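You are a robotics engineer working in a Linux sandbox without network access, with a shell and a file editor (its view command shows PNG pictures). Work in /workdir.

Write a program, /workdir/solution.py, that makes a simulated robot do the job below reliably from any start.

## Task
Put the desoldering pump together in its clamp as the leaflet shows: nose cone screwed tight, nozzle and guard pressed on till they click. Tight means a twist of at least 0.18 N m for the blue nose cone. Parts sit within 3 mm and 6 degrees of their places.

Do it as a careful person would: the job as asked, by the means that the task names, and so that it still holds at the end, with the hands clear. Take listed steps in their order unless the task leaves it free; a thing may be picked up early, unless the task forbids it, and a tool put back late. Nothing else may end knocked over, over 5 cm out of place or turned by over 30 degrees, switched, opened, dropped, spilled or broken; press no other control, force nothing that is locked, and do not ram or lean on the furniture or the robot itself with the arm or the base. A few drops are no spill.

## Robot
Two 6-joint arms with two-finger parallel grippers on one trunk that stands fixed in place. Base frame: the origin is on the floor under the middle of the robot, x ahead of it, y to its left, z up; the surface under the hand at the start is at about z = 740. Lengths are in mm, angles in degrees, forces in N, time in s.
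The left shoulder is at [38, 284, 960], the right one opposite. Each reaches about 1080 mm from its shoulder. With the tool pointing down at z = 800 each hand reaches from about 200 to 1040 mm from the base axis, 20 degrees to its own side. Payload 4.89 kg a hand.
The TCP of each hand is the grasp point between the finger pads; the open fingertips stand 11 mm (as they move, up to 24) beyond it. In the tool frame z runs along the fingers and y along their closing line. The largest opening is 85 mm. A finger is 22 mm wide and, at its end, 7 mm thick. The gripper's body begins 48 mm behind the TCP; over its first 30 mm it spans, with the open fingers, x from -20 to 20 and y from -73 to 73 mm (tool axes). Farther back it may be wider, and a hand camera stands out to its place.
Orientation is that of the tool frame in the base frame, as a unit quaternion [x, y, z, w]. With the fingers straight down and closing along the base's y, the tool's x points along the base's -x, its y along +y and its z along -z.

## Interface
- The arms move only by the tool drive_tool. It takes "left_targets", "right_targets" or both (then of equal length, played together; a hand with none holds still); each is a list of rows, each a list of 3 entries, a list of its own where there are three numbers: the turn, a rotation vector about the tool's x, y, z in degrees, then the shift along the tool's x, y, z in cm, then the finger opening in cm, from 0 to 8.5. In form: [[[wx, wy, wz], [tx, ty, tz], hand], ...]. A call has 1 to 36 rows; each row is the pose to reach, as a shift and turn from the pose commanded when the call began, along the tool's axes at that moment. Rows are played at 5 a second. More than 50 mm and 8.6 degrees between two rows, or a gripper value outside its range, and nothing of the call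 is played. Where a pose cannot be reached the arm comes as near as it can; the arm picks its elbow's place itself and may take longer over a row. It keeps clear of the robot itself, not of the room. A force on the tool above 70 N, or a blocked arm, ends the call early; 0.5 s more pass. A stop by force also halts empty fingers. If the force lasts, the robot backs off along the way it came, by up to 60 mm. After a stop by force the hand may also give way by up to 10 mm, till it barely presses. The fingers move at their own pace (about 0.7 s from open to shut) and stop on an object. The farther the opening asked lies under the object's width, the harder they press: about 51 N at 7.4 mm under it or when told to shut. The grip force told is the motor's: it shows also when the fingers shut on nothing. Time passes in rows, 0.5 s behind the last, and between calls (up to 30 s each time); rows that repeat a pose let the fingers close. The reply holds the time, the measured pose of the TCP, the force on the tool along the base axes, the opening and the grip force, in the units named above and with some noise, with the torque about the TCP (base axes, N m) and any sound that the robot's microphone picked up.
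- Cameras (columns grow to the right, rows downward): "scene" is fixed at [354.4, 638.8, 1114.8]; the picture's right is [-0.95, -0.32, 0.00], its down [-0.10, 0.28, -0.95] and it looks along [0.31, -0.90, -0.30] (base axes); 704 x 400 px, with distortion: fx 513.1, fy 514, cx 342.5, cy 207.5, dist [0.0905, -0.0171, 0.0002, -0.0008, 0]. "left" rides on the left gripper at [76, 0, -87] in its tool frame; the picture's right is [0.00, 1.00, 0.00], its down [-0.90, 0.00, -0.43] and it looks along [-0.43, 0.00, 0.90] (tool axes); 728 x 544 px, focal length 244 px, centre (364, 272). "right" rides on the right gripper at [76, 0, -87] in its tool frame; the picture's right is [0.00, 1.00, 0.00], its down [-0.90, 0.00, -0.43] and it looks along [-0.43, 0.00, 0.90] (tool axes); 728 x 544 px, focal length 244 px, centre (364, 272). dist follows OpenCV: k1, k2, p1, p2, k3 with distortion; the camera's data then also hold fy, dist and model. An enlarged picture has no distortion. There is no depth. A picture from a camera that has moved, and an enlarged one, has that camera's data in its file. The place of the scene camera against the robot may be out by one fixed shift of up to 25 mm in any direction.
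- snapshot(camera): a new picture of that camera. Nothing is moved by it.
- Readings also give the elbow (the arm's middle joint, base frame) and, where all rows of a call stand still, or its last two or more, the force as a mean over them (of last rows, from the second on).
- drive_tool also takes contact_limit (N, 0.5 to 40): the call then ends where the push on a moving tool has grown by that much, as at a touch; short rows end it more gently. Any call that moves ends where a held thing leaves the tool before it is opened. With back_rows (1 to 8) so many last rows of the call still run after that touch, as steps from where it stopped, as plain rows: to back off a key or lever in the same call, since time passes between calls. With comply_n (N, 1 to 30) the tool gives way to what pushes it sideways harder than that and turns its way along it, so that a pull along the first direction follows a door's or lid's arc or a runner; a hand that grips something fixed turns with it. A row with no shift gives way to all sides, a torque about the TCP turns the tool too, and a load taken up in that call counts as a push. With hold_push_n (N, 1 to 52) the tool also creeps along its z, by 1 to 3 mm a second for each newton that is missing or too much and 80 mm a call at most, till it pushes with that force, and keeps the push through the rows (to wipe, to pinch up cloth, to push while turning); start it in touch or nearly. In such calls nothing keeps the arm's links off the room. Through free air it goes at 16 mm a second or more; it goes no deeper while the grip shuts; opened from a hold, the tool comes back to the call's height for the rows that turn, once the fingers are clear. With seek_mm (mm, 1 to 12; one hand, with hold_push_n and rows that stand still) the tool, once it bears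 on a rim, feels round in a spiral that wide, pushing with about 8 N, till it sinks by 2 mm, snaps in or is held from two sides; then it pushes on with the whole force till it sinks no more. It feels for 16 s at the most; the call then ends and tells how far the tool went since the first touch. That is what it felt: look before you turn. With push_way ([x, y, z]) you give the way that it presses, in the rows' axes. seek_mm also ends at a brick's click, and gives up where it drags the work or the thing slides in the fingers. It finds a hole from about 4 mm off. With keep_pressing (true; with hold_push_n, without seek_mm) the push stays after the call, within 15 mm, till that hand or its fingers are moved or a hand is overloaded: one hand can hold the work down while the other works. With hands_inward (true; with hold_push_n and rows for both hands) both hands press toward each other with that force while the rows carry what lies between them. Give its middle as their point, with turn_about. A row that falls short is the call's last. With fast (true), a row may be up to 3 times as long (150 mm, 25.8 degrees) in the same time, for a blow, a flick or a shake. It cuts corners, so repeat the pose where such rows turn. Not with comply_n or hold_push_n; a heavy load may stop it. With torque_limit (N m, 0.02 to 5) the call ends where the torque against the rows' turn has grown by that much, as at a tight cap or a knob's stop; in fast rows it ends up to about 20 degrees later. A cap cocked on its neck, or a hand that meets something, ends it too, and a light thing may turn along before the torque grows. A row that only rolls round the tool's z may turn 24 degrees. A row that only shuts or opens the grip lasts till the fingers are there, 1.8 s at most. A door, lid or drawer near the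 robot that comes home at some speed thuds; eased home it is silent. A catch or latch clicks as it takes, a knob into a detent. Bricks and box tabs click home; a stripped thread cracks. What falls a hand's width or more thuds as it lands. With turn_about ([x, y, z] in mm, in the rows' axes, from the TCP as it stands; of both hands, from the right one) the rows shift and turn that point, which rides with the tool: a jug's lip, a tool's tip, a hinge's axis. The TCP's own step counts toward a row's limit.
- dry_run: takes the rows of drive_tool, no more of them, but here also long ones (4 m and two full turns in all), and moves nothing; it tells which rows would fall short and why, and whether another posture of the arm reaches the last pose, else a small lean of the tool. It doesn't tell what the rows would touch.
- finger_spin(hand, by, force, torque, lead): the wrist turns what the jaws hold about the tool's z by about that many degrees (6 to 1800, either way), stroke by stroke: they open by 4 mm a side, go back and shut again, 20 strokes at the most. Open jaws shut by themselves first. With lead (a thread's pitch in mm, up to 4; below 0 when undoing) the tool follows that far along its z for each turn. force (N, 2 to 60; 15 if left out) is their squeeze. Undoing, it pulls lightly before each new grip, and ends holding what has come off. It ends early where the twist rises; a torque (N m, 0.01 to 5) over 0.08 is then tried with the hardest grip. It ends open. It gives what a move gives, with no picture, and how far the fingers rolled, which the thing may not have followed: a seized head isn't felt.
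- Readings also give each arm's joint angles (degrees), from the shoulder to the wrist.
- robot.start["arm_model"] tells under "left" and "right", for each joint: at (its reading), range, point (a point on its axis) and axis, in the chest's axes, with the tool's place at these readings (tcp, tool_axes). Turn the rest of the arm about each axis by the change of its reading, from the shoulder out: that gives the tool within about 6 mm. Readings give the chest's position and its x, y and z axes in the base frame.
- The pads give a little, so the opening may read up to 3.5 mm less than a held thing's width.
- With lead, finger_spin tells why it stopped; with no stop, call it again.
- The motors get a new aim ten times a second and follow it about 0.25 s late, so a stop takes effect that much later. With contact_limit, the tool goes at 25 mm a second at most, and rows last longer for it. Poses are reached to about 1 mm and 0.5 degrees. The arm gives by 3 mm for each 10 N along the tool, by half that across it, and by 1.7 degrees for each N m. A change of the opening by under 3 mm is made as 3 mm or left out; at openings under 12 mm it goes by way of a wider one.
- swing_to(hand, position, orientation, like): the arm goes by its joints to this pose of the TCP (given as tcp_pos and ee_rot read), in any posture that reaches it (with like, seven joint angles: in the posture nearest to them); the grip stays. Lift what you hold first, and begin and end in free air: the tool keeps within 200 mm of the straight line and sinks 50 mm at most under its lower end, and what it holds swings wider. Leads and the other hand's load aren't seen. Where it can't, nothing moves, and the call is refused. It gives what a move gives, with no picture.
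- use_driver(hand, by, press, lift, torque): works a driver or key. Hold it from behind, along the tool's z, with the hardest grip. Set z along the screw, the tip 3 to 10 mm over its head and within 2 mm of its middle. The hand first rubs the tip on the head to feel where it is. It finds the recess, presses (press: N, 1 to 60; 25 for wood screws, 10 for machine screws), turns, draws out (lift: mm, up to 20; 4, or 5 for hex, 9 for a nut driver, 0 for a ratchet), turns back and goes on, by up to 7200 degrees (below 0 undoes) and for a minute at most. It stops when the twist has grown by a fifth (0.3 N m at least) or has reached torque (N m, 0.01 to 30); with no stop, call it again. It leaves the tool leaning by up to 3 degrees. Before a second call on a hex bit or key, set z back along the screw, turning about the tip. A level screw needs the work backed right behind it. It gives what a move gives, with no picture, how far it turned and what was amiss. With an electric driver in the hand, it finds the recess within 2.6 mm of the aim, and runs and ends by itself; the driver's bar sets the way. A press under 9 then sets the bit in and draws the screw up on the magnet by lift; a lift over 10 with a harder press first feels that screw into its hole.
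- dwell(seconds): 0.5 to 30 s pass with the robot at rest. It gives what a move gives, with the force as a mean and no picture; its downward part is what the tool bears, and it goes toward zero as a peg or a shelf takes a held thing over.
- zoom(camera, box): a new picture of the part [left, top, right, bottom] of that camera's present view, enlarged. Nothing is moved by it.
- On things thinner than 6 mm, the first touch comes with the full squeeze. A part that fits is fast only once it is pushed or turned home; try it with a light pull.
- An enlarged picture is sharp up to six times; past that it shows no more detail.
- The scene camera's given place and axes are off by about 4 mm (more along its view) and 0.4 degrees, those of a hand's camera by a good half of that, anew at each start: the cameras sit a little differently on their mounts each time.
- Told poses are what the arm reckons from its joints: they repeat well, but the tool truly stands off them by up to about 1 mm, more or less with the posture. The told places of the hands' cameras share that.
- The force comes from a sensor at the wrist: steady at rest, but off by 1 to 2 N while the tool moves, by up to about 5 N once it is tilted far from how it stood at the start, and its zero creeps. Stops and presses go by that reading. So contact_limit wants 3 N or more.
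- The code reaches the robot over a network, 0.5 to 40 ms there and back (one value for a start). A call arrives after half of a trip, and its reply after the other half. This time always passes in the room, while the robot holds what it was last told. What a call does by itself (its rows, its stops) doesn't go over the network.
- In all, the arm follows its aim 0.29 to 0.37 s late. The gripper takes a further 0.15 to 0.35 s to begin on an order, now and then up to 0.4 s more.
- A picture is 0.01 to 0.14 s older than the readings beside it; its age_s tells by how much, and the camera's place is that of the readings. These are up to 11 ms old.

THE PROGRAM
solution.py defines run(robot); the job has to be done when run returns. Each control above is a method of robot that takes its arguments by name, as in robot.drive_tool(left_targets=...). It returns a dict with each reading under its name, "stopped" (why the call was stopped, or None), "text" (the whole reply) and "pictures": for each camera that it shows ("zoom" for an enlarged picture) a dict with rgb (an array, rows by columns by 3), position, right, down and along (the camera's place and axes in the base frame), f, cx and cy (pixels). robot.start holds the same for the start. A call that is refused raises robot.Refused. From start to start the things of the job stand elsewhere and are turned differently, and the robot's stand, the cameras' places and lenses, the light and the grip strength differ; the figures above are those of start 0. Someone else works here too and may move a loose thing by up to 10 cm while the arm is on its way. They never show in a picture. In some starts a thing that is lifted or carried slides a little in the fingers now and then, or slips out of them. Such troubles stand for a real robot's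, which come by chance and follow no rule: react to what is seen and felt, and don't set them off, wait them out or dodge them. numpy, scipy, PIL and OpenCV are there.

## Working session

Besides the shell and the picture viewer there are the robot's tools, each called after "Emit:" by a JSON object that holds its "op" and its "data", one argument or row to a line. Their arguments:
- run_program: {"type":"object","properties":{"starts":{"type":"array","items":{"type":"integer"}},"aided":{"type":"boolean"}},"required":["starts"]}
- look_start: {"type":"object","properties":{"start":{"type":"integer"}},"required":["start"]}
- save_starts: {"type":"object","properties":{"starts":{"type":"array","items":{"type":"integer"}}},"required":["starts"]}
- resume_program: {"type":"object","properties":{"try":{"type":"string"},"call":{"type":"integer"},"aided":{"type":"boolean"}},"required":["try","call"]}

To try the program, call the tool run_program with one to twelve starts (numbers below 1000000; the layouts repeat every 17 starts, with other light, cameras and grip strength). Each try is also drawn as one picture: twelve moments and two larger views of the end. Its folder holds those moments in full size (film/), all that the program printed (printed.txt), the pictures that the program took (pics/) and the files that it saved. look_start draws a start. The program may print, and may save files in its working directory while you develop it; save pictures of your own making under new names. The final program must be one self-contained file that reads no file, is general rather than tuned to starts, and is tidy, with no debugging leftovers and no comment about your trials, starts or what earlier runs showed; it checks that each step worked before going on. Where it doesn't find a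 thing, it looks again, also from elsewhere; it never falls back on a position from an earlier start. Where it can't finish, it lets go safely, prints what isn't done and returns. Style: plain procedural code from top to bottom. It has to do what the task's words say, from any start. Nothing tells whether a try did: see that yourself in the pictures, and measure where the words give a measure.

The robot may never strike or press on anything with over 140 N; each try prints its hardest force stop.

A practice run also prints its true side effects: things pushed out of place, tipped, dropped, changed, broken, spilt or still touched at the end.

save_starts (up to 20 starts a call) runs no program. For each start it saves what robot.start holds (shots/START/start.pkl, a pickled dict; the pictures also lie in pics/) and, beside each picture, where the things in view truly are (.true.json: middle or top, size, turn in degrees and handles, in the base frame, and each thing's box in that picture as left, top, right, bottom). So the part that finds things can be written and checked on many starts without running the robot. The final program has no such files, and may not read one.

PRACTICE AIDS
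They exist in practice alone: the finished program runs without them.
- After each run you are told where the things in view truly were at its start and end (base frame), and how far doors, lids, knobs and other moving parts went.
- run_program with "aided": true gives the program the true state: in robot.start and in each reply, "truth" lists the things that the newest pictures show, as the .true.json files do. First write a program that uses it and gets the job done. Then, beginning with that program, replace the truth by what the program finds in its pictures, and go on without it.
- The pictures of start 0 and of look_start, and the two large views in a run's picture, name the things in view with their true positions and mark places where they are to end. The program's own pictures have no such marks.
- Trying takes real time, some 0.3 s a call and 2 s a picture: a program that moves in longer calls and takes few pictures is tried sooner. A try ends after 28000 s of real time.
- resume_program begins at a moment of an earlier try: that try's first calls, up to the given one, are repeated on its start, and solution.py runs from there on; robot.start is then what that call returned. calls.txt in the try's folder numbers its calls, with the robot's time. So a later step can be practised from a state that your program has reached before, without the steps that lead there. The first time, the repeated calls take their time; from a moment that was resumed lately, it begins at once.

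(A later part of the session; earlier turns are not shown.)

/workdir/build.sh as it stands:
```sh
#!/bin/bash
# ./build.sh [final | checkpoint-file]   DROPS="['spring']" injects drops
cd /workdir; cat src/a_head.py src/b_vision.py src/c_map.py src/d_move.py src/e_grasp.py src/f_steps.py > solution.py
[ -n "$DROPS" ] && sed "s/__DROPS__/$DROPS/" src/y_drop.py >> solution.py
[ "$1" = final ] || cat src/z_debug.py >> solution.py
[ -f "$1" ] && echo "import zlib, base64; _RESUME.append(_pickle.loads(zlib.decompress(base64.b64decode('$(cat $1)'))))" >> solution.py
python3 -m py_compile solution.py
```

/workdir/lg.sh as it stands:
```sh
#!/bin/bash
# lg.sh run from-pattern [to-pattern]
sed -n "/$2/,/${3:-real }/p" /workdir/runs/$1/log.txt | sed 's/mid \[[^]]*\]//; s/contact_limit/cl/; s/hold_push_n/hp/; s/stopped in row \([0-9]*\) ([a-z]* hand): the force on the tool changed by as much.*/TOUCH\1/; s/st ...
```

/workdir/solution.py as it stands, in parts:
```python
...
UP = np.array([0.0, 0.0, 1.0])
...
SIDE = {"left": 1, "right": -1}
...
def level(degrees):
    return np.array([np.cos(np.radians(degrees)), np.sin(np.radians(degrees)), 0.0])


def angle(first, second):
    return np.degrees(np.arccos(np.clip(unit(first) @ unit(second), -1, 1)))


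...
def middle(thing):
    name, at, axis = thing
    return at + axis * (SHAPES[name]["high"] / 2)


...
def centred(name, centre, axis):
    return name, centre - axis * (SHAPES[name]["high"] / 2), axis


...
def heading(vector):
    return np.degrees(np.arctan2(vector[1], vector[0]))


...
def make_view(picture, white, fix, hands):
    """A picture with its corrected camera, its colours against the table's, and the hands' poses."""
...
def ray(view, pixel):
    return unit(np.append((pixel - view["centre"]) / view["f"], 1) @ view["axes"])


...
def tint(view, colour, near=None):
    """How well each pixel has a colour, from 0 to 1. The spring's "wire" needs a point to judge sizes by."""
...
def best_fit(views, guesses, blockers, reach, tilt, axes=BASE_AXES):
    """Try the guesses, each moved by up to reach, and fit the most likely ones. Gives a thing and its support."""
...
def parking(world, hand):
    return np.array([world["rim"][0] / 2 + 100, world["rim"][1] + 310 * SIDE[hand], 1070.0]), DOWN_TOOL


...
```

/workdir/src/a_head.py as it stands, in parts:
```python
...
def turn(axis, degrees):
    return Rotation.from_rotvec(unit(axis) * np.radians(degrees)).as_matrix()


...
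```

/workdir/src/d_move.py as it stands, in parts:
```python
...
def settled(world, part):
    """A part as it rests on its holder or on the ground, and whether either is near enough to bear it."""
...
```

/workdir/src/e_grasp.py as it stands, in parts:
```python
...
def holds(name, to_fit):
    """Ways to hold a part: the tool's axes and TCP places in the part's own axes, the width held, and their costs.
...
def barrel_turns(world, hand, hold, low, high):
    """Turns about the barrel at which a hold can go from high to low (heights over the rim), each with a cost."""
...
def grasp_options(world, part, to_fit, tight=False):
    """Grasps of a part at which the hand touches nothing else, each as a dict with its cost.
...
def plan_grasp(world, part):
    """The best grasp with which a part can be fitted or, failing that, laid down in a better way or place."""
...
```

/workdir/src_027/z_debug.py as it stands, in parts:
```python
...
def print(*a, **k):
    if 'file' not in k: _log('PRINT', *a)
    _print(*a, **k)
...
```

Emit:
{"op": "run_program", "data": {
  "starts": [200,201,202,203,204,205,206,207,208,209,210,211]
}}

```text
start 200: the program ran to its end; ended at 783 s after 364 calls; force stops 0; side effects: none; picture: runs/028_start200/film.png
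truly, at the start (base frame, mm): clamped pump barrel middle [846.0, -21.0, 813.0], turned 42.0 degrees; long steel spring middle [917.0, 200.0, 796.0], turned -95.0 degrees; orange piston middle [922.0, 162.0, 773.0], turned -11.0 degrees; black piston seal middle [855.0, 205.0, 762.0], turned -95.0 degrees; red fibre gasket middle [849.0, 135.0, 760.0], turned -95.0 degrees; blue nose cone middle [914.0, -179.0, 772.0], turned -165.0 degrees; white nozzle middle [835.0, -164.0, 756.0], turned -58.0 degrees; yellow nozzle guard middle [827.0, -221.0, 759.0], turned -8.0 degrees; piston rest middle [884.0, 167.0, 755.0], turned -95.0 degrees; nozzle rest middle [873.0, -217.0, 751.0], turned -91.0 degrees
truly, at the end (base frame, mm): clamped pump barrel middle [775.0, 32.0, 813.0], turned 49.0 degrees; long steel spring middle [775.0, 32.0, 826.0], turned -122.0 degrees; orange piston middle [775.0, 32.0, 878.0], turned -37.0 degrees; black piston seal middle [775.0, 32.0, 890.0], turned -121.0 degrees; red fibre gasket middle [774.0, 32.0, 877.0], turned -77.0 degrees; blue nose cone middle [775.0, 32.0, 901.0], turned -149.0 degrees; white nozzle middle [775.0, 32.0, 930.0], turned -134.0 degrees; yellow nozzle guard middle [775.0, 32.0, 937.0], turned -160.0 degrees
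left: the barrel is not where it was
The pump is together.

start 201: the program ran to its end; ended at 795 s after 356 calls; force stops 0; side effects: none; picture: runs/028_start201/film.png
truly, at the start (base frame, mm): clamped pump barrel middle [801.0, -18.0, 813.0], turned -155.0 degrees; long steel spring middle [809.0, 188.0, 796.0], turned -79.0 degrees; orange piston middle [857.0, 35.0, 752.0], turned 24.0 degrees; black piston seal middle [748.0, 176.0, 762.0], turned -79.0 degrees; red fibre gasket middle [762.0, 108.0, 760.0], turned -79.0 degrees; blue nose cone middle [877.0, -222.0, 772.0], turned -110.0 degrees; white nozzle middle [836.0, -130.0, 756.0], turned 15.0 degrees; yellow nozzle guard middle [826.0, -192.0, 759.0], turned -127.0 degrees; blue work t-shirt middle [857.0, 396.0, 783.0], its own corners (two of the hem, then the upper outer ends) [[988.0, 360.0, 742.0], [863.0, 399.0, 741.0], [855.0, 531.0, 741.0], [894.0, 290.0, 741.0]], the middle of its top edge [736.0, 399.0, 743.0], 14% lying open; piston rest middle [786.0, 148.0, 755.0], turned -79.0 degrees
truly, at the end (base frame, mm): clamped pump barrel middle [801.0, -18.0, 813.0], turned -155.0 degrees; long steel spring middle [801.0, -18.0, 826.0], turned -95.0 degrees; orange piston middle [801.0, -18.0, 878.0], turned 109.0 degrees; black piston seal middle [801.0, -18.0, 889.0], turned -106.0 degrees; red fibre gasket middle [801.0, -18.0, 877.0], turned -88.0 degrees; blue nose cone middle [801.0, -18.0, 901.0], turned -95.0 degrees; yellow nozzle guard middle [801.0, -18.0, 937.0], turned -138.0 degrees
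The pump is together.

start 202: the program ran to its end; ended at 706 s after 326 calls; force stops 0; side effects: none; picture: runs/028_start202/film.png
truly, at the start (base frame, mm): clamped pump barrel middle [764.0, -19.0, 813.0], turned 25.0 degrees; long steel spring middle [745.0, 230.0, 796.0], turned -81.0 degrees; orange piston middle [756.0, 161.0, 775.0], turned -81.0 degrees; black piston seal middle [684.0, 220.0, 762.0], turned -81.0 degrees; red fibre gasket middle [695.0, 151.0, 760.0], turned -81.0 degrees; blue nose cone middle [827.0, -225.0, 772.0], turned -59.0 degrees; white nozzle middle [757.0, -160.0, 769.0], turned -73.0 degrees; yellow nozzle guard middle [778.0, -227.0, 763.0], turned -73.0 degrees; piston rest middle [721.0, 191.0, 755.0], turned -81.0 degrees; nozzle rest middle [798.0, -184.0, 751.0], turned -73.0 degrees; blue work t-shirt middle [824.0, 421.0, 783.0], its own corners (two of the hem, then the upper outer ends) [[950.0, 371.0, 742.0], [830.0, 424.0, 741.0], [836.0, 555.0, 741.0], [849.0, 312.0, 741.0]], the middle of its top edge [704.0, 437.0, 743.0], 14% lying open
truly, at the end (base frame, mm): clamped pump barrel middle [764.0, -19.0, 813.0], turned 25.0 degrees; long steel spring middle [765.0, -20.0, 826.0], turned -98.0 degrees; orange piston middle [764.0, -19.0, 878.0], turned -107.0 degrees; black piston seal middle [765.0, -19.0, 889.0], turned -107.0 degrees; red fibre gasket middle [764.0, -19.0, 877.0], turned -93.0 degrees; blue nose cone middle [764.0, -19.0, 901.0], turned -42.0 degrees; white nozzle middle [764.0, -19.0, 930.0], turned -54.0 degrees; yellow nozzle guard middle [764.0, -19.0, 937.0], turned -55.0 degrees; piston rest middle [721.0, 191.0, 755.0], turned -81.0 degrees
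The pump is together.

start 203: the program ran to its end; ended at 747 s after 343 calls; force stops 0; side effects: none; picture: runs/028_start203/film.png
truly, at the start (base frame, mm): clamped pump barrel middle [694.0, -140.0, 813.0], turned 2.0 degrees; long steel spring middle [833.0, 88.0, 796.0], turned -101.0 degrees; orange piston middle [820.0, 19.0, 775.0], turned -101.0 degrees; black piston seal middle [773.0, 100.0, 762.0], turned -101.0 degrees; red fibre gasket middle [759.0, 32.0, 760.0], turned -101.0 degrees; blue nose cone middle [725.0, -250.0, 772.0], turned -137.0 degrees; white nozzle middle [672.0, -338.0, 756.0], turned 16.0 degrees; yellow nozzle guard middle [669.0, -294.0, 759.0], turned -23.0 degrees; piston rest middle [797.0, 60.0, 755.0], turned -101.0 degrees; nozzle rest middle [706.0, -298.0, 751.0], turned -101.0 degrees; blue work t-shirt middle [943.0, 255.0, 783.0], its own corners (two of the hem, then the upper outer ends) [[1046.0, 166.0, 742.0], [950.0, 256.0, 741.0], [998.0, 378.0, 741.0], [931.0, 143.0, 741.0]], the middle of its top edge [834.0, 309.0, 743.0], 14% lying open
truly, at the end (base frame, mm): clamped pump barrel middle [694.0, -140.0, 813.0], turned 2.0 degrees; long steel spring middle [695.0, -140.0, 826.0], turned -116.0 degrees; orange piston middle [695.0, -140.0, 878.0], turned -125.0 degrees; black piston seal middle [694.0, -140.0, 889.0], turned -125.0 degrees; red fibre gasket middle [695.0, -140.0, 877.0], turned -125.0 degrees; blue nose cone middle [694.0, -140.0, 901.0], turned -112.0 degrees; white nozzle middle [694.0, -140.0, 930.0], turned -170.0 degrees; yellow nozzle guard middle [694.0, -140.0, 937.0], turned -143.0 degrees; nozzle rest middle [706.0, -298.0, 751.0], turned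 -101.0 degrees
nose cone: the nose cone is not where it was
The pump is together.

start 204: the program ran to its end; ended at 716 s after 326 calls; force stops 0; side effects: none; picture: runs/028_start204/film.png
truly, at the start (base frame, mm): clamped pump barrel middle [634.0, -42.0, 813.0], turned 70.0 degrees; long steel spring middle [664.0, 172.0, 796.0], turned -101.0 degrees; orange piston middle [651.0, 103.0, 775.0], turned -101.0 degrees; black piston seal middle [603.0, 184.0, 762.0], turned -101.0 degrees; red fibre gasket middle [590.0, 115.0, 760.0], turned -101.0 degrees; blue nose cone middle [664.0, -181.0, 772.0], turned -33.0 degrees; white nozzle middle [644.0, -279.0, 756.0], turned -169.0 degrees; yellow nozzle guard middle [615.0, -232.0, 759.0], turned 86.0 degrees; blue work t-shirt middle [752.0, 356.0, 783.0], its own corners (two of the hem, then the upper outer ends) [[870.0, 288.0, 742.0], [759.0, 358.0, 741.0], [783.0, 487.0, 741.0], [761.0, 244.0, 741.0]], the middle of its top edge [635.0, 389.0, 743.0], 14% lying open; nozzle rest middle [624.0, -233.0, 751.0], turned -80.0 degrees; piston rest middle [628.0, 143.0, 755.0], turned -101.0 degrees; desoldering pump leaflet middle [861.0, -41.0, 873.0], turned -96.0 degrees
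truly, at the end (base frame, mm): clamped pump barrel middle [634.0, -42.0, 813.0], turned 71.0 degrees; long steel spring middle [635.0, -42.0, 826.0], turned -149.0 degrees; orange piston middle [634.0, -42.0, 878.0], turned -118.0 degrees; black piston seal middle [634.0, -42.0, 890.0], turned -133.0 degrees; red fibre gasket middle [634.0, -42.0, 877.0], turned -118.0 degrees; blue nose cone middle [634.0, -42.0, 901.0], turned -6.0 degrees; white nozzle middle [634.0, -42.0, 930.0], turned -129.0 degrees; yellow nozzle guard middle [634.0, -42.0, 937.0], turned -148.0 degrees; nozzle rest middle [624.0, -232.0, 751.0], turned -80.0 degrees; piston rest middle [628.0, 143.0, 755.0], turned -101.0 degrees
The pump is together.

start 205: the program ran to its end; ended at 758 s after 357 calls; force stops 0; side effects: none; picture: runs/028_start205/film.png
truly, at the start (base frame, mm): clamped pump barrel middle [631.0, -16.0, 813.0], turned -98.0 degrees; long steel spring middle [697.0, 215.0, 796.0], turned -97.0 degrees; orange piston middle [689.0, 145.0, 775.0], turned -97.0 degrees; black piston seal middle [636.0, 223.0, 762.0], turned -97.0 degrees; red fibre gasket middle [627.0, 153.0, 760.0], turned -97.0 degrees; blue nose cone middle [705.0, -200.0, 772.0], turned 74.0 degrees; white nozzle middle [653.0, -153.0, 756.0], turned -22.0 degrees; yellow nozzle guard middle [631.0, -217.0, 763.0], turned -92.0 degrees; nozzle rest middle [664.0, -183.0, 751.0], turned -92.0 degrees; blue work t-shirt middle [778.0, 412.0, 783.0], its own corners (two of the hem, then the upper outer ends) [[899.0, 350.0, 742.0], [784.0, 415.0, 741.0], [803.0, 545.0, 741.0], [792.0, 301.0, 741.0]], the middle of its top edge [660.0, 440.0, 743.0], 14% lying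 open; piston rest middle [663.0, 184.0, 755.0], turned -97.0 degrees; desoldering pump leaflet middle [893.0, -10.0, 873.0], turned -79.0 degrees
truly, at the end (base frame, mm): clamped pump barrel middle [631.0, -16.0, 813.0], turned -99.0 degrees; long steel spring middle [632.0, -16.0, 826.0], turned -134.0 degrees; orange piston middle [631.0, -16.0, 878.0], turned -116.0 degrees; black piston seal middle [631.0, -16.0, 890.0], turned -130.0 degrees; red fibre gasket middle [631.0, -16.0, 877.0], turned -100.0 degrees; blue nose cone middle [631.0, -16.0, 901.0], turned 93.0 degrees; yellow nozzle guard middle [631.0, -16.0, 937.0], turned -68.0 degrees; piston rest middle [663.0, 184.0, 755.0], turned -97.0 degrees; nozzle rest middle [664.0, -183.0, 751.0], turned -92.0 degrees
nozzle: the right hand was stopped on its way: stopped in row 4 (right hand): the held thing left the tool; the commanded pose is now the measured one
The pump is together.

start 206: the program ran to its end; ended at 713 s after 330 calls; force stops 0; side effects: none; picture: runs/028_start206/film.png
truly, at the start (base frame, mm): clamped pump barrel middle [712.0, 88.0, 813.0], turned -72.0 degrees; long steel spring middle [716.0, 288.0, 796.0], turned -82.0 degrees; orange piston middle [727.0, 219.0, 775.0], turned -82.0 degrees; black piston seal middle [655.0, 279.0, 762.0], turned -82.0 degrees; red fibre gasket middle [665.0, 209.0, 760.0], turned -82.0 degrees; blue nose cone middle [743.0, -136.0, 772.0], turned 141.0 degrees; white nozzle middle [761.0, -68.0, 756.0], turned -123.0 degrees; yellow nozzle guard middle [795.0, -58.0, 759.0], turned -150.0 degrees; piston rest middle [692.0, 249.0, 755.0], turned -82.0 degrees; blue work t-shirt middle [755.0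, 493.0, 783.0], its own corners (two of the hem, then the upper outer ends) [[885.0, 453.0, 742.0], [761.0, 497.0, 741.0], [757.0, 628.0, 741.0], [789.0, 386.0, 741.0]], the middle of its top edge [634.0, 500.0, 743.0], 14% lying open; nozzle rest middle [757.0, -112.0, 751.0], turned -83.0 degrees
truly, at the end (base frame, mm): clamped pump barrel middle [712.0, 88.0, 813.0], turned -72.0 degrees; long steel spring middle [712.0, 88.0, 826.0], turned -103.0 degrees; orange piston middle [712.0, 88.0, 878.0], turned -108.0 degrees; black piston seal middle [712.0, 88.0, 889.0], turned -107.0 degrees; red fibre gasket middle [712.0, 88.0, 877.0], turned -154.0 degrees; blue nose cone middle [712.0, 88.0, 901.0], turned 163.0 degrees; white nozzle middle [712.0, 88.0, 930.0], turned -128.0 degrees; yellow nozzle guard middle [712.0, 88.0, 937.0], turned -157.0 degrees; blue work t-shirt middle [755.0, 493.0, 783.0], its own corners (two of the hem, then the upper outer ends) [[885.0, 453.0, 742.0], [761.0, 497.0, 741.0], [757.0, 628.0, 741.0], [789.0, 386.0, 741.0]], the middle of its top edge [634.0, 500.0, 743.0], 14% lying open; piston rest middle [692.0, 249.0, 755.0], turned -81.0 degrees
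The pump is together.

start 207: the program ran to its end; ended at 736 s after 342 calls; force stops 0; side effects: none; picture: runs/028_start207/film.png
truly, at the start (base frame, mm): clamped pump barrel middle [662.0, -14.0, 813.0], turned 127.0 degrees; long steel spring middle [700.0, 226.0, 796.0], turned -85.0 degrees; orange piston middle [706.0, 156.0, 775.0], turned -85.0 degrees; black piston seal middle [638.0, 221.0, 762.0], turned -85.0 degrees; red fibre gasket middle [644.0, 151.0, 760.0], turned -85.0 degrees; blue nose cone middle [724.0, -206.0, 772.0], turned -88.0 degrees; white nozzle middle [663.0, -174.0, 769.0], turned -88.0 degrees; yellow nozzle guard middle [731.0, -162.0, 759.0], turned -84.0 degrees; nozzle rest middle [696.0, -207.0, 751.0], turned -88.0 degrees; piston rest middle [673.0, 188.0, 755.0], turned -85.0 degrees; blue work t-shirt middle [790.0, 405.0, 783.0], its own corners (two of the hem, then the upper outer ends) [[911.0, 342.0, 742.0], [797.0, 407.0, 741.0], [815.0, 537.0, 741.0], [805.0, 293.0, 741.0]], the middle of its top edge [672.0, 432.0, 743.0], 14% lying open
truly, at the end (base frame, mm): clamped pump barrel middle [578.0, 17.0, 813.0], turned 129.0 degrees; long steel spring middle [578.0, 17.0, 826.0], turned -109.0 degrees; orange piston middle [578.0, 17.0, 878.0], turned -103.0 degrees; black piston seal middle [578.0, 17.0, 890.0], turned -117.0 degrees; red fibre gasket middle [578.0, 16.0, 877.0], turned -103.0 degrees; blue nose cone middle [578.0, 17.0, 901.0], turned -76.0 degrees; white nozzle middle [578.0, 17.0, 930.0], turned -58.0 degrees; yellow nozzle guard middle [578.0, 17.0, 937.0], turned 177.0 degrees
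left: the barrel is not where it was
The pump is together.

start 208: the program ran to its end; ended at 704 s after 329 calls; force stops 0; side effects: none; picture: runs/028_start208/film.png
truly, at the start (base frame, mm): clamped pump barrel middle [633.0, -99.0, 813.0], turned -97.0 degrees; long steel spring middle [745.0, 129.0, 796.0], turned -94.0 degrees; orange piston middle [740.0, 59.0, 775.0], turned -94.0 degrees; black piston seal middle [683.0, 133.0, 762.0], turned -94.0 degrees; red fibre gasket middle [678.0, 63.0, 760.0], turned -94.0 degrees; blue nose cone middle [672.0, -312.0, 772.0], turned 81.0 degrees; white nozzle middle [638.0, -247.0, 769.0], turned -104.0 degrees; yellow nozzle guard middle [621.0, -315.0, 763.0], turned -104.0 degrees; nozzle rest middle [660.0, -289.0, 751.0], turned -104.0 degrees; piston rest middle [713.0, 96.0, 755.0], turned -94.0 degrees; desoldering pump leaflet middle [942.0, -114.0, 873.0], turned -100.0 degrees
truly, at the end (base frame, mm): clamped pump barrel middle [634.0, -99.0, 813.0], turned -97.0 degrees; long steel spring middle [633.0, -99.0, 826.0], turned -114.0 degrees; orange piston middle [633.0, -99.0, 878.0], turned -118.0 degrees; black piston seal middle [634.0, -99.0, 889.0], turned -117.0 degrees; red fibre gasket middle [634.0, -99.0, 877.0], turned -118.0 degrees; blue nose cone middle [634.0, -99.0, 901.0], turned 110.0 degrees; white nozzle middle [634.0, -99.0, 930.0], turned -71.0 degrees; yellow nozzle guard middle [634.0, -99.0, 937.0], turned -73.0 degrees; nozzle rest middle [660.0, -288.0, 751.0], turned -104.0 degrees
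The pump is together.

start 209: the program ran to its end; ended at 772 s after 362 calls; force stops 0; side effects: none; picture: runs/028_start209/film.png
truly, at the start (base frame, mm): clamped pump barrel middle [648.0, 63.0, 813.0], turned 169.0 degrees; long steel spring middle [661.0, 287.0, 796.0], turned -82.0 degrees; orange piston middle [671.0, 218.0, 775.0], turned -82.0 degrees; black piston seal middle [600.0, 279.0, 762.0], turned -82.0 degrees; red fibre gasket middle [609.0, 209.0, 760.0], turned -82.0 degrees; blue nose cone middle [744.0, -83.0, 772.0], turned -163.0 degrees; white nozzle middle [751.0, -148.0, 756.0], turned 145.0 degrees; yellow nozzle guard middle [691.0, -144.0, 759.0], turned -9.0 degrees; piston rest middle [636.0, 248.0, 755.0], turned -82.0 degrees; blue work t-shirt middle [729.0, 498.0, 783.0], its own corners (two of the hem, then the upper outer ends) [[857.0, 451.0, 742.0], [736.0, 501.0, 741.0], [739.0, 632.0, 741.0], [757.0, 389.0, 741.0]], the middle of its top edge [609.0, 511.0, 743.0], 14% lying open; nozzle rest middle [706.0, -127.0, 751.0], turned -78.0 degrees; desoldering pump leaflet middle [909.0, 122.0, 873.0], turned -85.0 degrees
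truly, at the end (base frame, mm): clamped pump barrel middle [648.0, 63.0, 813.0], turned 169.0 degrees; long steel spring middle [648.0, 64.0, 826.0], turned -98.0 degrees; orange piston middle [647.0, 63.0, 878.0], turned -108.0 degrees; black piston seal middle [648.0, 63.0, 890.0], turned -108.0 degrees; red fibre gasket middle [648.0, 63.0, 877.0], turned -110.0 degrees; blue nose cone middle [648.0, 63.0, 901.0], turned -134.0 degrees; white nozzle middle [648.0, 63.0, 930.0], turned -124.0 degrees; yellow nozzle guard middle [648.0, 63.0, 937.0], turned -94.0 degrees; piston rest middle [636.0, 248.0, 755.0], turned -82.0 degrees; blue work t-shirt middle [729.0, 498.0, 783.0], its own corners (two of the hem, then the upper outer ends) [[857.0, 451.0, 742.0], [736.0, 501.0, 741.0], [739.0, 632.0, 741.0], [757.0, 389.0, 741.0]], the middle of its top edge [609.0, 511.0, 743.0], 14% lying open; nozzle rest middle [706.0, -127.0, 751.0], turned -78.0 degrees
nozzle: the nozzle is not where it was
nozzle: the nozzle is not where it was
The pump is together.

start 210: the program ran to its end; ended at 745 s after 346 calls; force stops 0; side effects: none; picture: runs/028_start210/film.png
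truly, at the start (base frame, mm): clamped pump barrel middle [812.0, 49.0, 813.0], turned -6.0 degrees; long steel spring middle [778.0, 262.0, 796.0], turned -77.0 degrees; orange piston middle [794.0, 194.0, 775.0], turned -77.0 degrees; black piston seal middle [718.0, 248.0, 762.0], turned -77.0 degrees; red fibre gasket middle [733.0, 180.0, 760.0], turned -77.0 degrees; blue nose cone middle [881.0, -148.0, 772.0], turned -94.0 degrees; white nozzle middle [803.0, -184.0, 756.0], turned -18.0 degrees; yellow nozzle guard middle [825.0, -146.0, 759.0], turned 19.0 degrees; blue work t-shirt middle [822.0, 462.0, 783.0], its own corners (two of the hem, then the upper outer ends) [[953.0, 424.0, 742.0], [828.0, 465.0, 741.0], [821.0, 596.0, 741.0], [857.0, 356.0, 741.0]], the middle of its top edge [701.0, 466.0, 743.0], 14% lying open; piston rest middle [757.0, 221.0, 755.0], turned -77.0 degrees; nozzle rest middle [853.0, -147.0, 751.0], turned -94.0 degrees
truly, at the end (base frame, mm): clamped pump barrel middle [812.0, 49.0, 813.0], turned -6.0 degrees; long steel spring middle [812.0, 50.0, 826.0], turned -90.0 degrees; orange piston middle [812.0, 50.0, 878.0], turned -97.0 degrees; black piston seal middle [811.0, 50.0, 889.0], turned -97.0 degrees; red fibre gasket middle [811.0, 49.0, 877.0], turned -99.0 degrees; blue nose cone middle [812.0, 49.0, 901.0], turned -78.0 degrees; white nozzle middle [812.0, 49.0, 930.0], turned -165.0 degrees; yellow nozzle guard middle [811.0, 49.0, 937.0], turned -31.0 degrees; piston rest middle [757.0, 221.0, 755.0], turned -77.0 degrees; blue work t-shirt middle [822.0, 462.0, 783.0], its own corners (two of the hem, then the upper outer ends) [[953.0, 424.0, 742.0], [828.0, 465.0, 741.0], [821.0, 596.0, 741.0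], [857.0, 356.0, 741.0]], the middle of its top edge [701.0, 466.0, 743.0], 14% lying open
guard: the guard is not where it was
The pump is together.

start 211: the program ran to its end; ended at 1074 s after 508 calls; force stops 0; side effects: none; picture: runs/028_start211/film.png
truly, at the start (base frame, mm): clamped pump barrel middle [610.0, -6.0, 813.0], turned 156.0 degrees; long steel spring middle [657.0, 218.0, 796.0], turned -97.0 degrees; orange piston middle [648.0, 149.0, 775.0], turned -97.0 degrees; black piston seal middle [596.0, 226.0, 762.0], turned -97.0 degrees; red fibre gasket middle [587.0, 157.0, 760.0], turned -97.0 degrees; blue nose cone middle [641.0, -230.0, 772.0], turned -112.0 degrees; white nozzle middle [583.0, -143.0, 756.0], turned -31.0 degrees; yellow nozzle guard middle [588.0, -230.0, 763.0], turned -95.0 degrees; piston rest middle [623.0, 187.0, 755.0], turned -97.0 degrees; nozzle rest middle [623.0, -198.0, 751.0], turned -95.0 degrees; blue work t-shirt middle [762.0, 399.0, 783.0], its own corners (two of the hem, then the upper outer ends) [[879.0, 328.0, 742.0], [769.0, 401.0, 741.0], [796.0, 529.0, 741.0], [769.0, 287.0, 741.0]], the middle of its top edge [646.0, 434.0, 743.0], 14% lying open; desoldering pump leaflet middle [858.0, -65.0, 873.0], turned -88.0 degrees
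truly, at the end (base frame, mm): clamped pump barrel middle [610.0, -6.0, 813.0], turned 156.0 degrees; long steel spring middle [610.0, -5.0, 826.0], turned -133.0 degrees; orange piston middle [610.0, -5.0, 878.0], turned -115.0 degrees; black piston seal middle [610.0, -5.0, 890.0], turned -129.0 degrees; red fibre gasket middle [610.0, -6.0, 877.0], turned -115.0 degrees; blue nose cone middle [610.0, -6.0, 901.0], turned -90.0 degrees; white nozzle middle [610.0, -6.0, 930.0], turned 83.0 degrees; yellow nozzle guard middle [610.0, -6.0, 937.0], turned -71.0 degrees; nozzle rest middle [623.0, -198.0, 751.0], turned -95.0 degrees; piston rest middle [623.0, 187.0, 755.0], turned -97.0 degrees
nozzle: the nozzle does not come to lie well
nozzle: the nozzle does not come to lie well
The pump is together.
```

View /workdir/runs/028_start205/film.png

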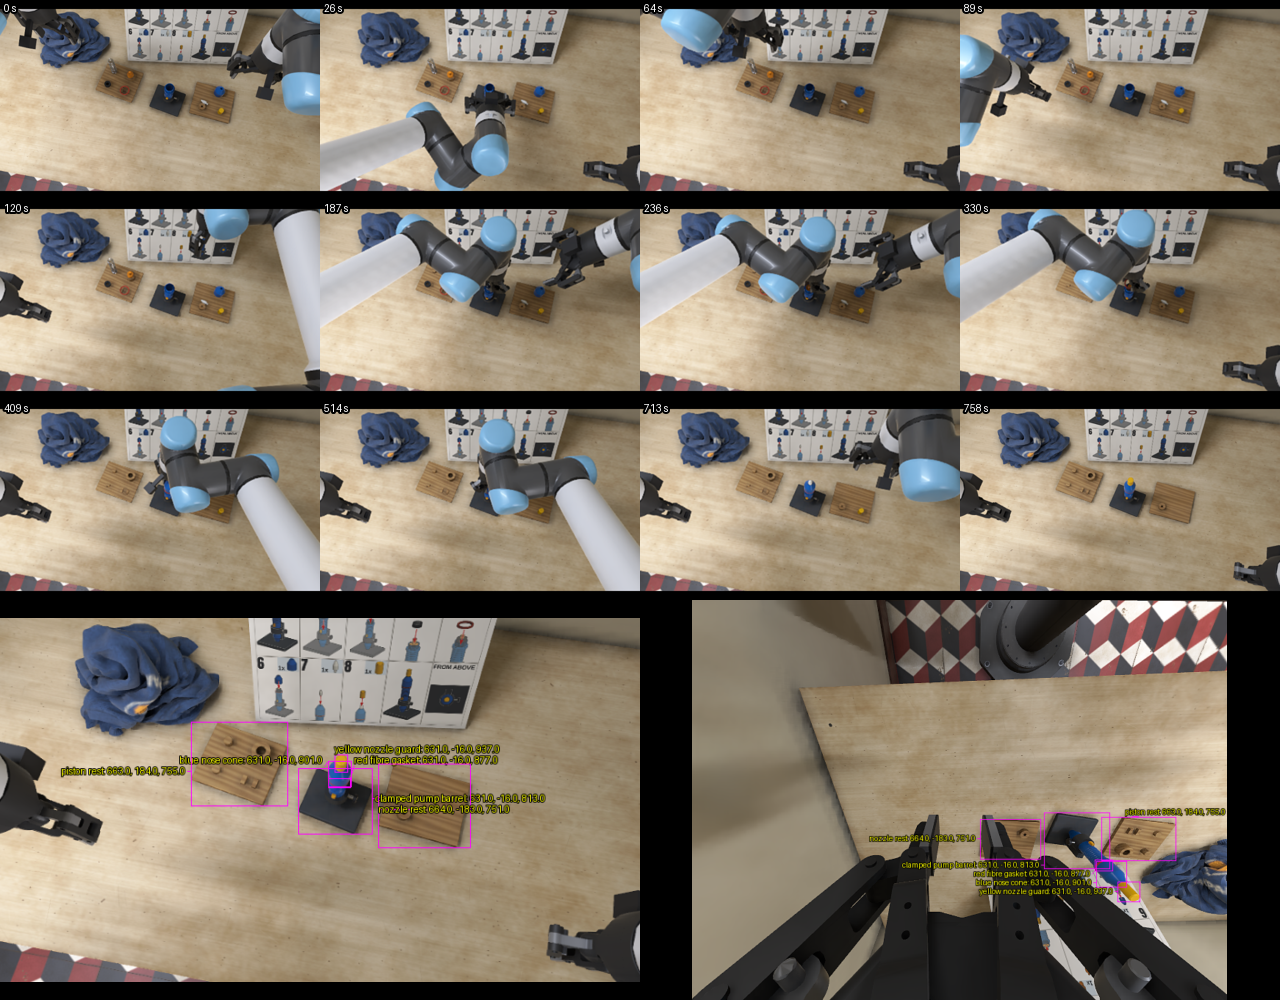

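```bash
cd /workdir && for s in 201 205 211; do ls runs/028_start$s runs/028_start$s/pics | tail -8 | tr '\n' ' '; echo; done; tail -n 45 runs/028_start205/calls.txt | cut -c1-200; cat mont.py
```

```text
384_zoom.json 384_zoom.png 392_zoom.json 392_zoom.png 393_zoom.json 393_zoom.png 398_zoom.json 398_zoom.png 
387_zoom.json 387_zoom.png 395_zoom.json 395_zoom.png 396_zoom.json 396_zoom.png 400_zoom.json 400_zoom.png 
544_zoom.json 544_zoom.png 553_zoom.json 553_zoom.png 554_zoom.json 554_zoom.png 558_zoom.json 558_zoom.png 
313 657.7 s drive_tool
314 657.7 s zoom
315 664.4 s drive_tool
316 664.4 s zoom
317 666.1 s drive_tool
318 669.3 s drive_tool
319 671.6 s drive_tool
320 673.5 s drive_tool
321 675.3 s drive_tool
322 681.2 s drive_tool
323 685.2 s drive_tool
324 685.2 s zoom
325 685.3 s zoom
326 688.1 s drive_tool
327 690.3 s drive_tool
328 690.4 s zoom
329 692.9 s drive_tool
330 695.3 s drive_tool
331 697.4 s drive_tool
332 699.4 s drive_tool
333 704.2 s drive_tool
334 707.9 s drive_tool
335 707.9 s zoom
336 708.0 s zoom
337 713.3 s drive_tool
338 715.9 s drive_tool
339 715.9 s zoom
340 718.8 s drive_tool
341 722.1 s drive_tool
342 724.4 s drive_tool
343 726.2 s drive_tool
344 728.1 s drive_tool
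345 730.8 s drive_tool
346 735.2 s drive_tool
347 735.3 s zoom
348 735.3 s zoom
349 738.3 s drive_tool
350 741.4 s drive_tool
351 743.5 s drive_tool
352 743.5 s zoom
353 746.0 s drive_tool
354 748.1 s drive_tool
355 750.1 s drive_tool
356 754.3 s drive_tool
357 758.0 s drive_tool
import sys,cv2,numpy as np
def montage(files,cols,out,scale=1.0,labels=True):
    ims=[cv2.imread(f) if isinstance(f,str) else f for f in files]
    ims=[cv2.resize(i,None,fx=scale,fy=scale,interpolation=cv2.INTER_AREA if scale<1 else cv2.INTER_CUBIC) for i in ims]
    h=max(i.shape[0] for i in ims); w=max(i.shape[1] for i in ims)
    rows=(len(ims)+cols-1)//cols
    M=np.zeros((rows*h,cols*w,3),np.uint8)
    for k,i in enumerate(ims):
        r,c=divmod(k,cols); M[r*h:r*h+i.shape[0],c*w:c*w+i.shape[1]]=i
        if labels and isinstance(files[k],str): cv2.putText(M,files[k][-32:],(c*w+3,r*h+14),0,0.45,(0,255,255),1)
    cv2.imwrite(out,M)
if __name__=='__main__':
    montage(sys.argv[4:],int(sys.argv[2]),sys.argv[1],float(sys.argv[3]))
```

```bash
cd /workdir && python3 mont.py v/m.png 4 0.45 $(for s in $(seq 200 211); do ls runs/028_start$s/pics/*zoom.png | tail -2 | head -1; done)
```

```text
(no output)
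```

View /workdir/v/m.png

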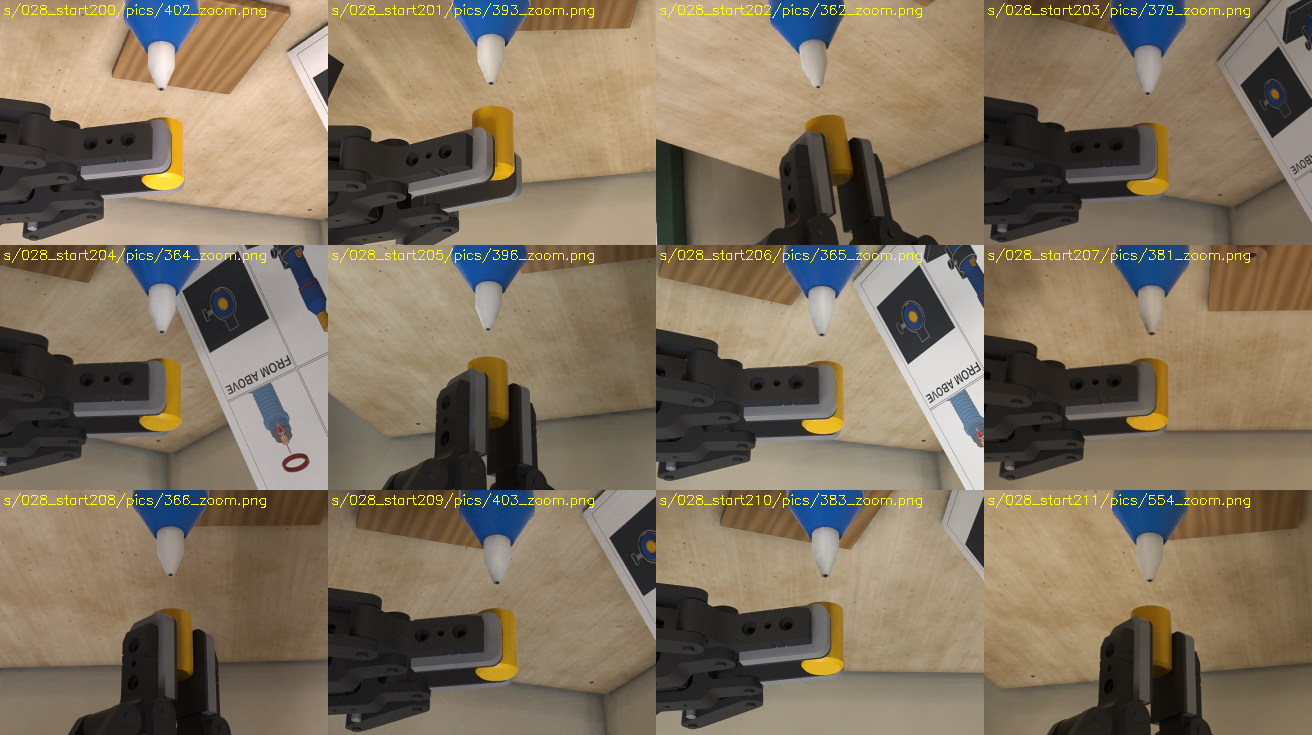

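```bash
cd /workdir && cp solution.py solution_028.py && ls runs/028_start211/pics/*zoom.png | wc -l; python3 mont.py v/m.png 8 0.23 $(ls runs/028_start211/pics/*zoom.png | tail -64 | head -56)
```

```text
136
```

View /workdir/v/m.png

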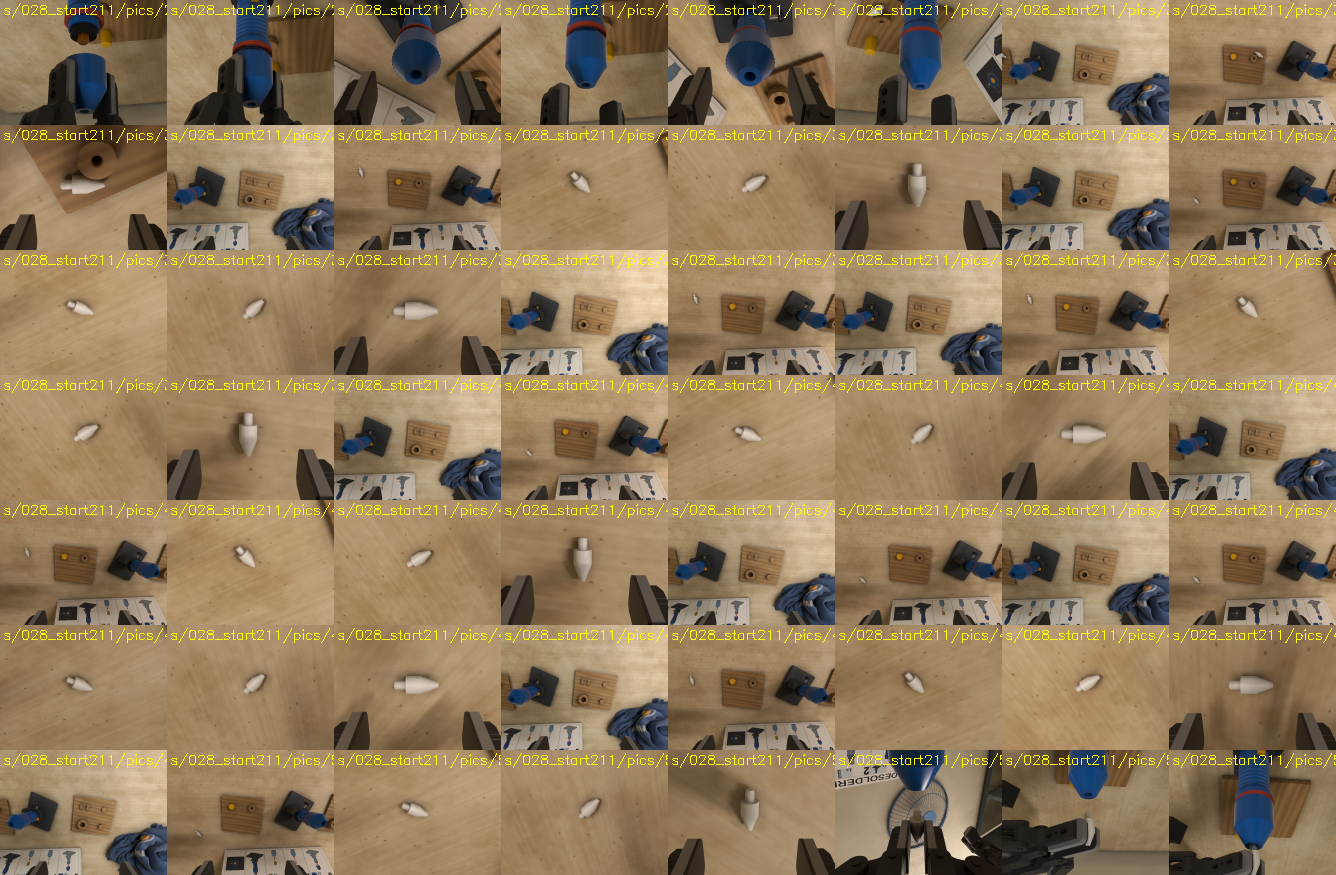

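```bash
cd /workdir && ls runs/025_start92/; ./lg.sh 025_start92 "STEP fit_part nozzle" "STEP fit_part guard" | cut -c1-220 | grep -v drive | head -50; cat runs/028_start211/pics/$(ls runs/028_start211/pics | grep json | tail -20 | head -1)
```

```text
calls.txt
ck_fit_part_gasket.txt
ck_fit_part_guard.txt
ck_fit_part_nosecone.txt
ck_fit_part_nozzle.txt
ck_fit_part_piston.txt
ck_fit_part_seal.txt
ck_fit_part_spring.txt
ck_park_left.txt
ck_park_right.txt
ck_prepare_left.txt
ck_prepare_right.txt
dbg.pkl
film
film.png
log.txt
pics
printed.txt
solution.py
 583.9 STEP fit_part nozzle after call 272
 590.8 survey rim [611. -6.2 887. ] boards [(0, array([622.5, 186.5]), 262), (1, array([ 623.5, -201. ]), 265)] known ['nozzle', 'guard']
 590.8 pick_up nozzle
 590.8 plan_grasp grasp(right cost 2.6 fit False at [ 578.1 -139.5 774.5] lean 1 pitch 90 hold [-18.1 -6. 15. ] open 44)
 601.0 fit [83] <nozzle [ 590.4 -130.8 756.1] tilt 89.0 hd -120> sup 0.60 moved [-0.2 -0.9 0.1]
 601.0 fit [83] <small socket [ 594.1 -161.1 750. ] tilt 0.0 hd -134> sup 0.79 moved [-0.4 2.3 -0. ]
 601.0 plan_grasp grasp(right cost 1.8 fit False at [ 579.1 -141.2 774.4] lean 1 pitch 90 hold [-18.1 -4.5 15. ] open 44)
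 612.7 lay_down right
 633.4 survey rim [611. -6.2 887. ] boards [(0, array([622.5, 186.5]), 262), (1, array([ 623.5, -201. ]), 265)] known ['guard']
 633.4 inspect nozzle [38]
 646.6 fit [86, 87] <nozzle [ 488.7 -138.3 746.5] tilt 93.0 hd 31> sup 0.60 moved 
 646.6 pick_up nozzle
 646.6 plan_grasp grasp(right cost 3.6 fit True at [ 506.8 -127.2 766.4] lean 3 pitch 90 hold [-20.4 0. 20.3] open 26)
 654.0 fit [88] <nozzle [ 490. -138. 747.4] tilt 94.1 hd 33> sup 0.59 moved [1.4 0.3 0.3]
 654.0 plan_grasp grasp(right cost 2.9 fit True at [ 508.3 -126.4 766.3] lean 4 pitch 90 hold [-20.4 0. 20.3] open 26)
 664.6 set_on right nozzle
 674.5 watch [89, 90] rim [610.8 -6.4 887. ] moved [-0.2 -0.1 0. ] sup 0.72
 674.5 fit [89, 90] <nozzle [611.5 -5.5 941.9] tilt 2.6 hd -138> sup 0.53 moved [0.7 1. 0.5]
 674.5 fit [89, 90] <nozzle [611.4 -5.9 941.7] tilt 2.3 hd -137> sup 0.54 moved [0.6 0.6 0.3]
 688.8 look_at_seat right nozzle
 700.8 watch [92, 93] rim [611.3 -6.9 887. ] moved [ 0.6 -0.5 0. ] sup 0.69
 700.8 fit [92, 93] <nozzle [610.5 -6.9 920. ] tilt 2.3 hd -152> sup 0.80 moved [-0.8 0. 5. ]
 700.8 press <nozzle [610.5 -6.9 920. ] tilt 2.3 hd -152>
 716.6 = right
 716.6 STEP fit_part guard after call 328
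{"position": [554.2, -166.6, 1145.6], "right": [0.0014, 1.0, 0.004], "down": [0.9032, -0.003, 0.4294], "along": [0.4294, 0.003, -0.9032], "f": 453.2, "cx": 365.9, "cy": 415.9, "age_s": 0.029}
```

```bash
cd /workdir && cat > t35.py <<'EOF'
import pickle,zlib,base64,json,glob,sys
from solution import *
np.set_printoptions(precision=1,suppress=True,linewidth=200)
def load(run,ck):
    w=pickle.loads(zlib.decompress(base64.b64decode(open(f'runs/{run}/ck_{ck}.txt').read())))[1]
    w['reply']={}
    for h in SIDE:
        p,R=parking(w,h); w['reply'].update({h+'_tcp_pos':p,h+'_ee_rot':Rotation.from_matrix(R).as_quat(),h+'_opening':85})
    return w
if __name__=='__main__':
    w=load('025_start92','fit_part_nozzle')
    from PIL import Image
    fs=sorted(glob.glob('runs/028_start211/pics/*zoom.png'))[-64:]
    def view(f):
        p=json.load(open(f[:-3]+'json')); p['rgb']=np.array(Image.open(f).convert('RGB'))
        return make_view(p,np.median(p['rgb'].reshape(-1,3),0)*1.05,np.zeros(6),[])
    for i in (11,16,23,28,33,40,45,50):
        vs=[view(fs[i]),view(fs[i+1])]
        # triangulate white blob
        A=[];b=[]
        for v in vs:
            m=tint(v,'white')>0.5; c=np.argwhere(m).mean(0)[::-1]; d=ray(v,c); P=np.eye(3)-np.outer(d,d); A.append(P); b.append(P@v['at'])
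        x=np.linalg.lstsq(np.vstack(A),np.concatenate(b),rcond=None)[0]
        g=[centred('nozzle',x,level(a)) for a in range(0,360,20)]
        th,sh=best_fit(vs[:1],g,[],(8,8,0),15)
        print(i,x,middle(th),round(heading(th[2])),round(angle(th[2],UP)),round(sh,2))
EOF
python3 t35.py
```

```text
11 [ 562.2 -306.8  776.4] [ 564.3 -311.8  776.4] -120 90 0.0
16 [ 684.5 -339.7  745.5] [ 684.5 -343.7  745.5] 120 90 0.01
23 [ 569.7 -302.6  788. ] [ 569.9 -309.3  788. ] 120 90 0.01
28 [ 686.6 -336.2  748.4] [ 682.6 -341.2  748.4] 120 90 0.0
33 [ 577.6 -307.2  791.6] [ 582.1 -304.8  791.6] -121 90 0.02
40 [ 686.7 -335.   754.2] [ 679.  -338.3  754.2] 80 90 0.02
45 [ 587.2 -324.8  793.8] [ 581.8 -329.2  793.8] 120 90 0.03
50 [ 695.8 -323.5  752. ] [ 703.8 -316.5  752. ] 99 89 0.04
```

```bash
cd /workdir && cat > t36.py <<'EOF'
from t35 import *
w=load('025_start92','fit_part_nozzle')
for x,y in ((570,-340),(685,-340)):
  for tilt in (90,94):
    row=[]
    for hd in range(-90,91,15):
        ax=turn(np.cross(UP,level(hd)),tilt)@UP
        part=centred('nozzle',np.array([x,y,746.2]),ax); part=settled(w,part)[0]
        w['parts']['nozzle']=part
        o=grasp_options(w,part,True)
        g=plan_grasp(w,part)
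        row.append('%d:%d%s'%(hd,len(o),'F' if g['to_fit'] else '-'))
    print(x,y,tilt,' '.join(row))
for rot,pl,wd,c in holds('nozzle',True):
    print(round(angle(rot[:,2],-UP)),len(pl),[len(barrel_turns(w,h,(pl[0],rot),31,58)) for h in SIDE])
EOF
python3 t36.py
```

```text
570 -340 90 -90:0- -75:0- -60:0- -45:3F -30:3F -15:3F 0:3F 15:3F 30:3F 45:3F 60:3F 75:3F 90:3F
570 -340 94 -90:0- -75:0- -60:0- -45:0- -30:0- -15:3F 0:3F 15:3F 30:3F 45:3F 60:3F 75:3F 90:3F
685 -340 90 -90:3F -75:3F -60:3F -45:3F -30:3F -15:3F 0:3F 15:3F 30:3F 45:3F 60:3F 75:3F 90:3F
685 -340 94 -90:3F -75:3F -60:3F -45:3F -30:3F -15:3F 0:3F 15:3F 30:3F 45:3F 60:3F 75:3F 90:3F
0 24 [56, 57]
8 16 [56, 56]
16 7 [56, 56]
30 4 [43, 43]
45 3 [33, 33]
60 4 [27, 27]
70 6 [25, 25]
80 11 [17, 17]
90 20 [16, 16]
```

```bash
cd /workdir && cat > t36.py <<'EOF'
from t35 import *
w=load('025_start92','fit_part_nozzle')
for x,y,hd in ((570,-340,10),(685,-340,50)):
    row=[]
    for tilt in np.arange(80,114,1.0):
        ax=turn(np.cross(UP,level(hd)),tilt)@UP
        part=centred('nozzle',np.array([x,y,746.2]),ax); part=settled(w,part)[0]
        w['parts']['nozzle']=part
        o=grasp_options(w,part,True)
        g=plan_grasp(w,part)
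        row.append('%d:%d%s'%(tilt,len(o),'F' if g['to_fit'] else '-'))
    print(x,y,hd,' '.join(row))
for rot,pl,wd,c in holds('nozzle',True)[-3:]:
    print(round(angle(rot[:,2],-UP)),np.column_stack([pl,c]))
EOF
python3 t36.py; grep -h "fit \[.*<nozzle \[.* 74[0-9]\.[0-9 ]*\]" runs/02[3-7]*/log.txt | sed 's/.*tilt \([0-9.]*\).*/\1/' | sort -n | tr '\n' ' '
```

```text
570 -340 10 80:7F 81:6F 82:3F 83:3F 84:3F 85:3F 86:3F 87:3F 88:3F 89:6F 90:3F 91:3F 92:3F 93:3F 94:3F 95:3F 96:3F 97:3F 98:3F 99:3F 100:3F 101:3F 102:3F 103:3F 104:0- 105:0- 106:0- 107:0- 108:0- 109:0- 110:0- 111:0- 112:0- 113:0-
685 -340 50 80:7F 81:6F 82:3F 83:6F 84:6F 85:6F 86:6F 87:6F 88:6F 89:6F 90:3F 91:3F 92:3F 93:3F 94:3F 95:3F 96:3F 97:3F 98:3F 99:3F 100:3F 101:3F 102:3F 103:3F 104:0- 105:0- 106:0- 107:0- 108:0- 109:0- 110:0- 111:0- 112:0- 113:0-
70 [[-17.3   0.   28.6   3. ]
 [-16.1   0.   28.2   2.8]
 [-15.6   0.   29.6   3.3]
 [-14.1   0.   29.    3.3]
 [-12.4   0.   28.4   3.3]
 [-10.5   0.   27.7   3.3]]
80 [[-19.8   0.   25.4   3.3]
 [-18.5   0.   25.2   2.9]
 [-18.3   0.   26.6   3.4]
 [-17.    0.   24.9   2.9]
 [-16.7   0.   26.4   3.4]
 [-15.2   0.   24.6   2.9]
 [-14.9   0.   26.    3.4]
 [-13.2   0.   24.2   2.9]
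 [-12.9   0.   25.7   3.4]
 [-10.    0.   25.2   3.4]
 [ -6.1   0.   24.5   3.4]]
90 [[-21.7   0.   20.3   3.3]
 [-21.7   0.   21.8   3.7]
 [-20.4   0.   20.3   2.6]
 [-20.4   0.   21.8   3.1]
 [-20.4   0.   23.3   3.6]
 [-18.8   0.   20.3   2.6]
 [-18.8   0.   21.8   3.1]
 [-18.8   0.   23.3   3.6]
 [-17.    0.   20.3   2.6]
 [-17.    0.   21.8   3.1]
 [-17.    0.   23.3   3.6]
 [-15.    0.   20.3   2.6]
 [-15.    0.   21.8   3.1]
 [-15.    0.   23.3   3.6]
 [-12.    0.   20.3   2.6]
 [-12.    0.   21.8   3.1]
 [-12.    0.   23.3   3.6]
 [ -8.    0.   20.3   2.6]
 [ -8.    0.   21.8   3.1]
 [ -8.    0.   23.3   3.6]]
0.4 0.9 1.4 1.9 2.1 2.2 2.5 4.9 21.9 22.0 83.4 83.7 84.0 85.0 85.7 86.0 87.1 87.5 87.8 88.2 88.2 88.3 88.5 88.6 88.8 88.8 88.9 89.0 89.0 89.0 89.2 89.2 89.2 89.2 89.2 89.3 89.3 89.4 89.4 89.4 89.4 89.4 89.5 89.6 89.6 89.6 89.6 89.6 89.6 89.7 89.7 89.8 89.8 89.9 89.9 89.9 89.9 89.9 89.9 90.0 90.1 90.1 90.2 90.2 90.3 90.3 90.3 90.4 90.5 90.7 91.1 91.1 91.1 91.2 91.4 91.4 91.5 91.7 91.8 91.8 92.0 92.1 93.0 94.1 96.4 96.8 104.0 109.9 112.0 112.3 112.6 
```

```bash
cd /workdir && ./build.sh && tail -3 solution.py | cut -c1-80
```

```text
    finally:
        _log('real %.0f s, cpu %.0f s, %d pictures' % (_time.time() - t, _time.p
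        _pickle.dump((_D['views'], _D.get('fits'), {k: v for k, v in _D['world']
```

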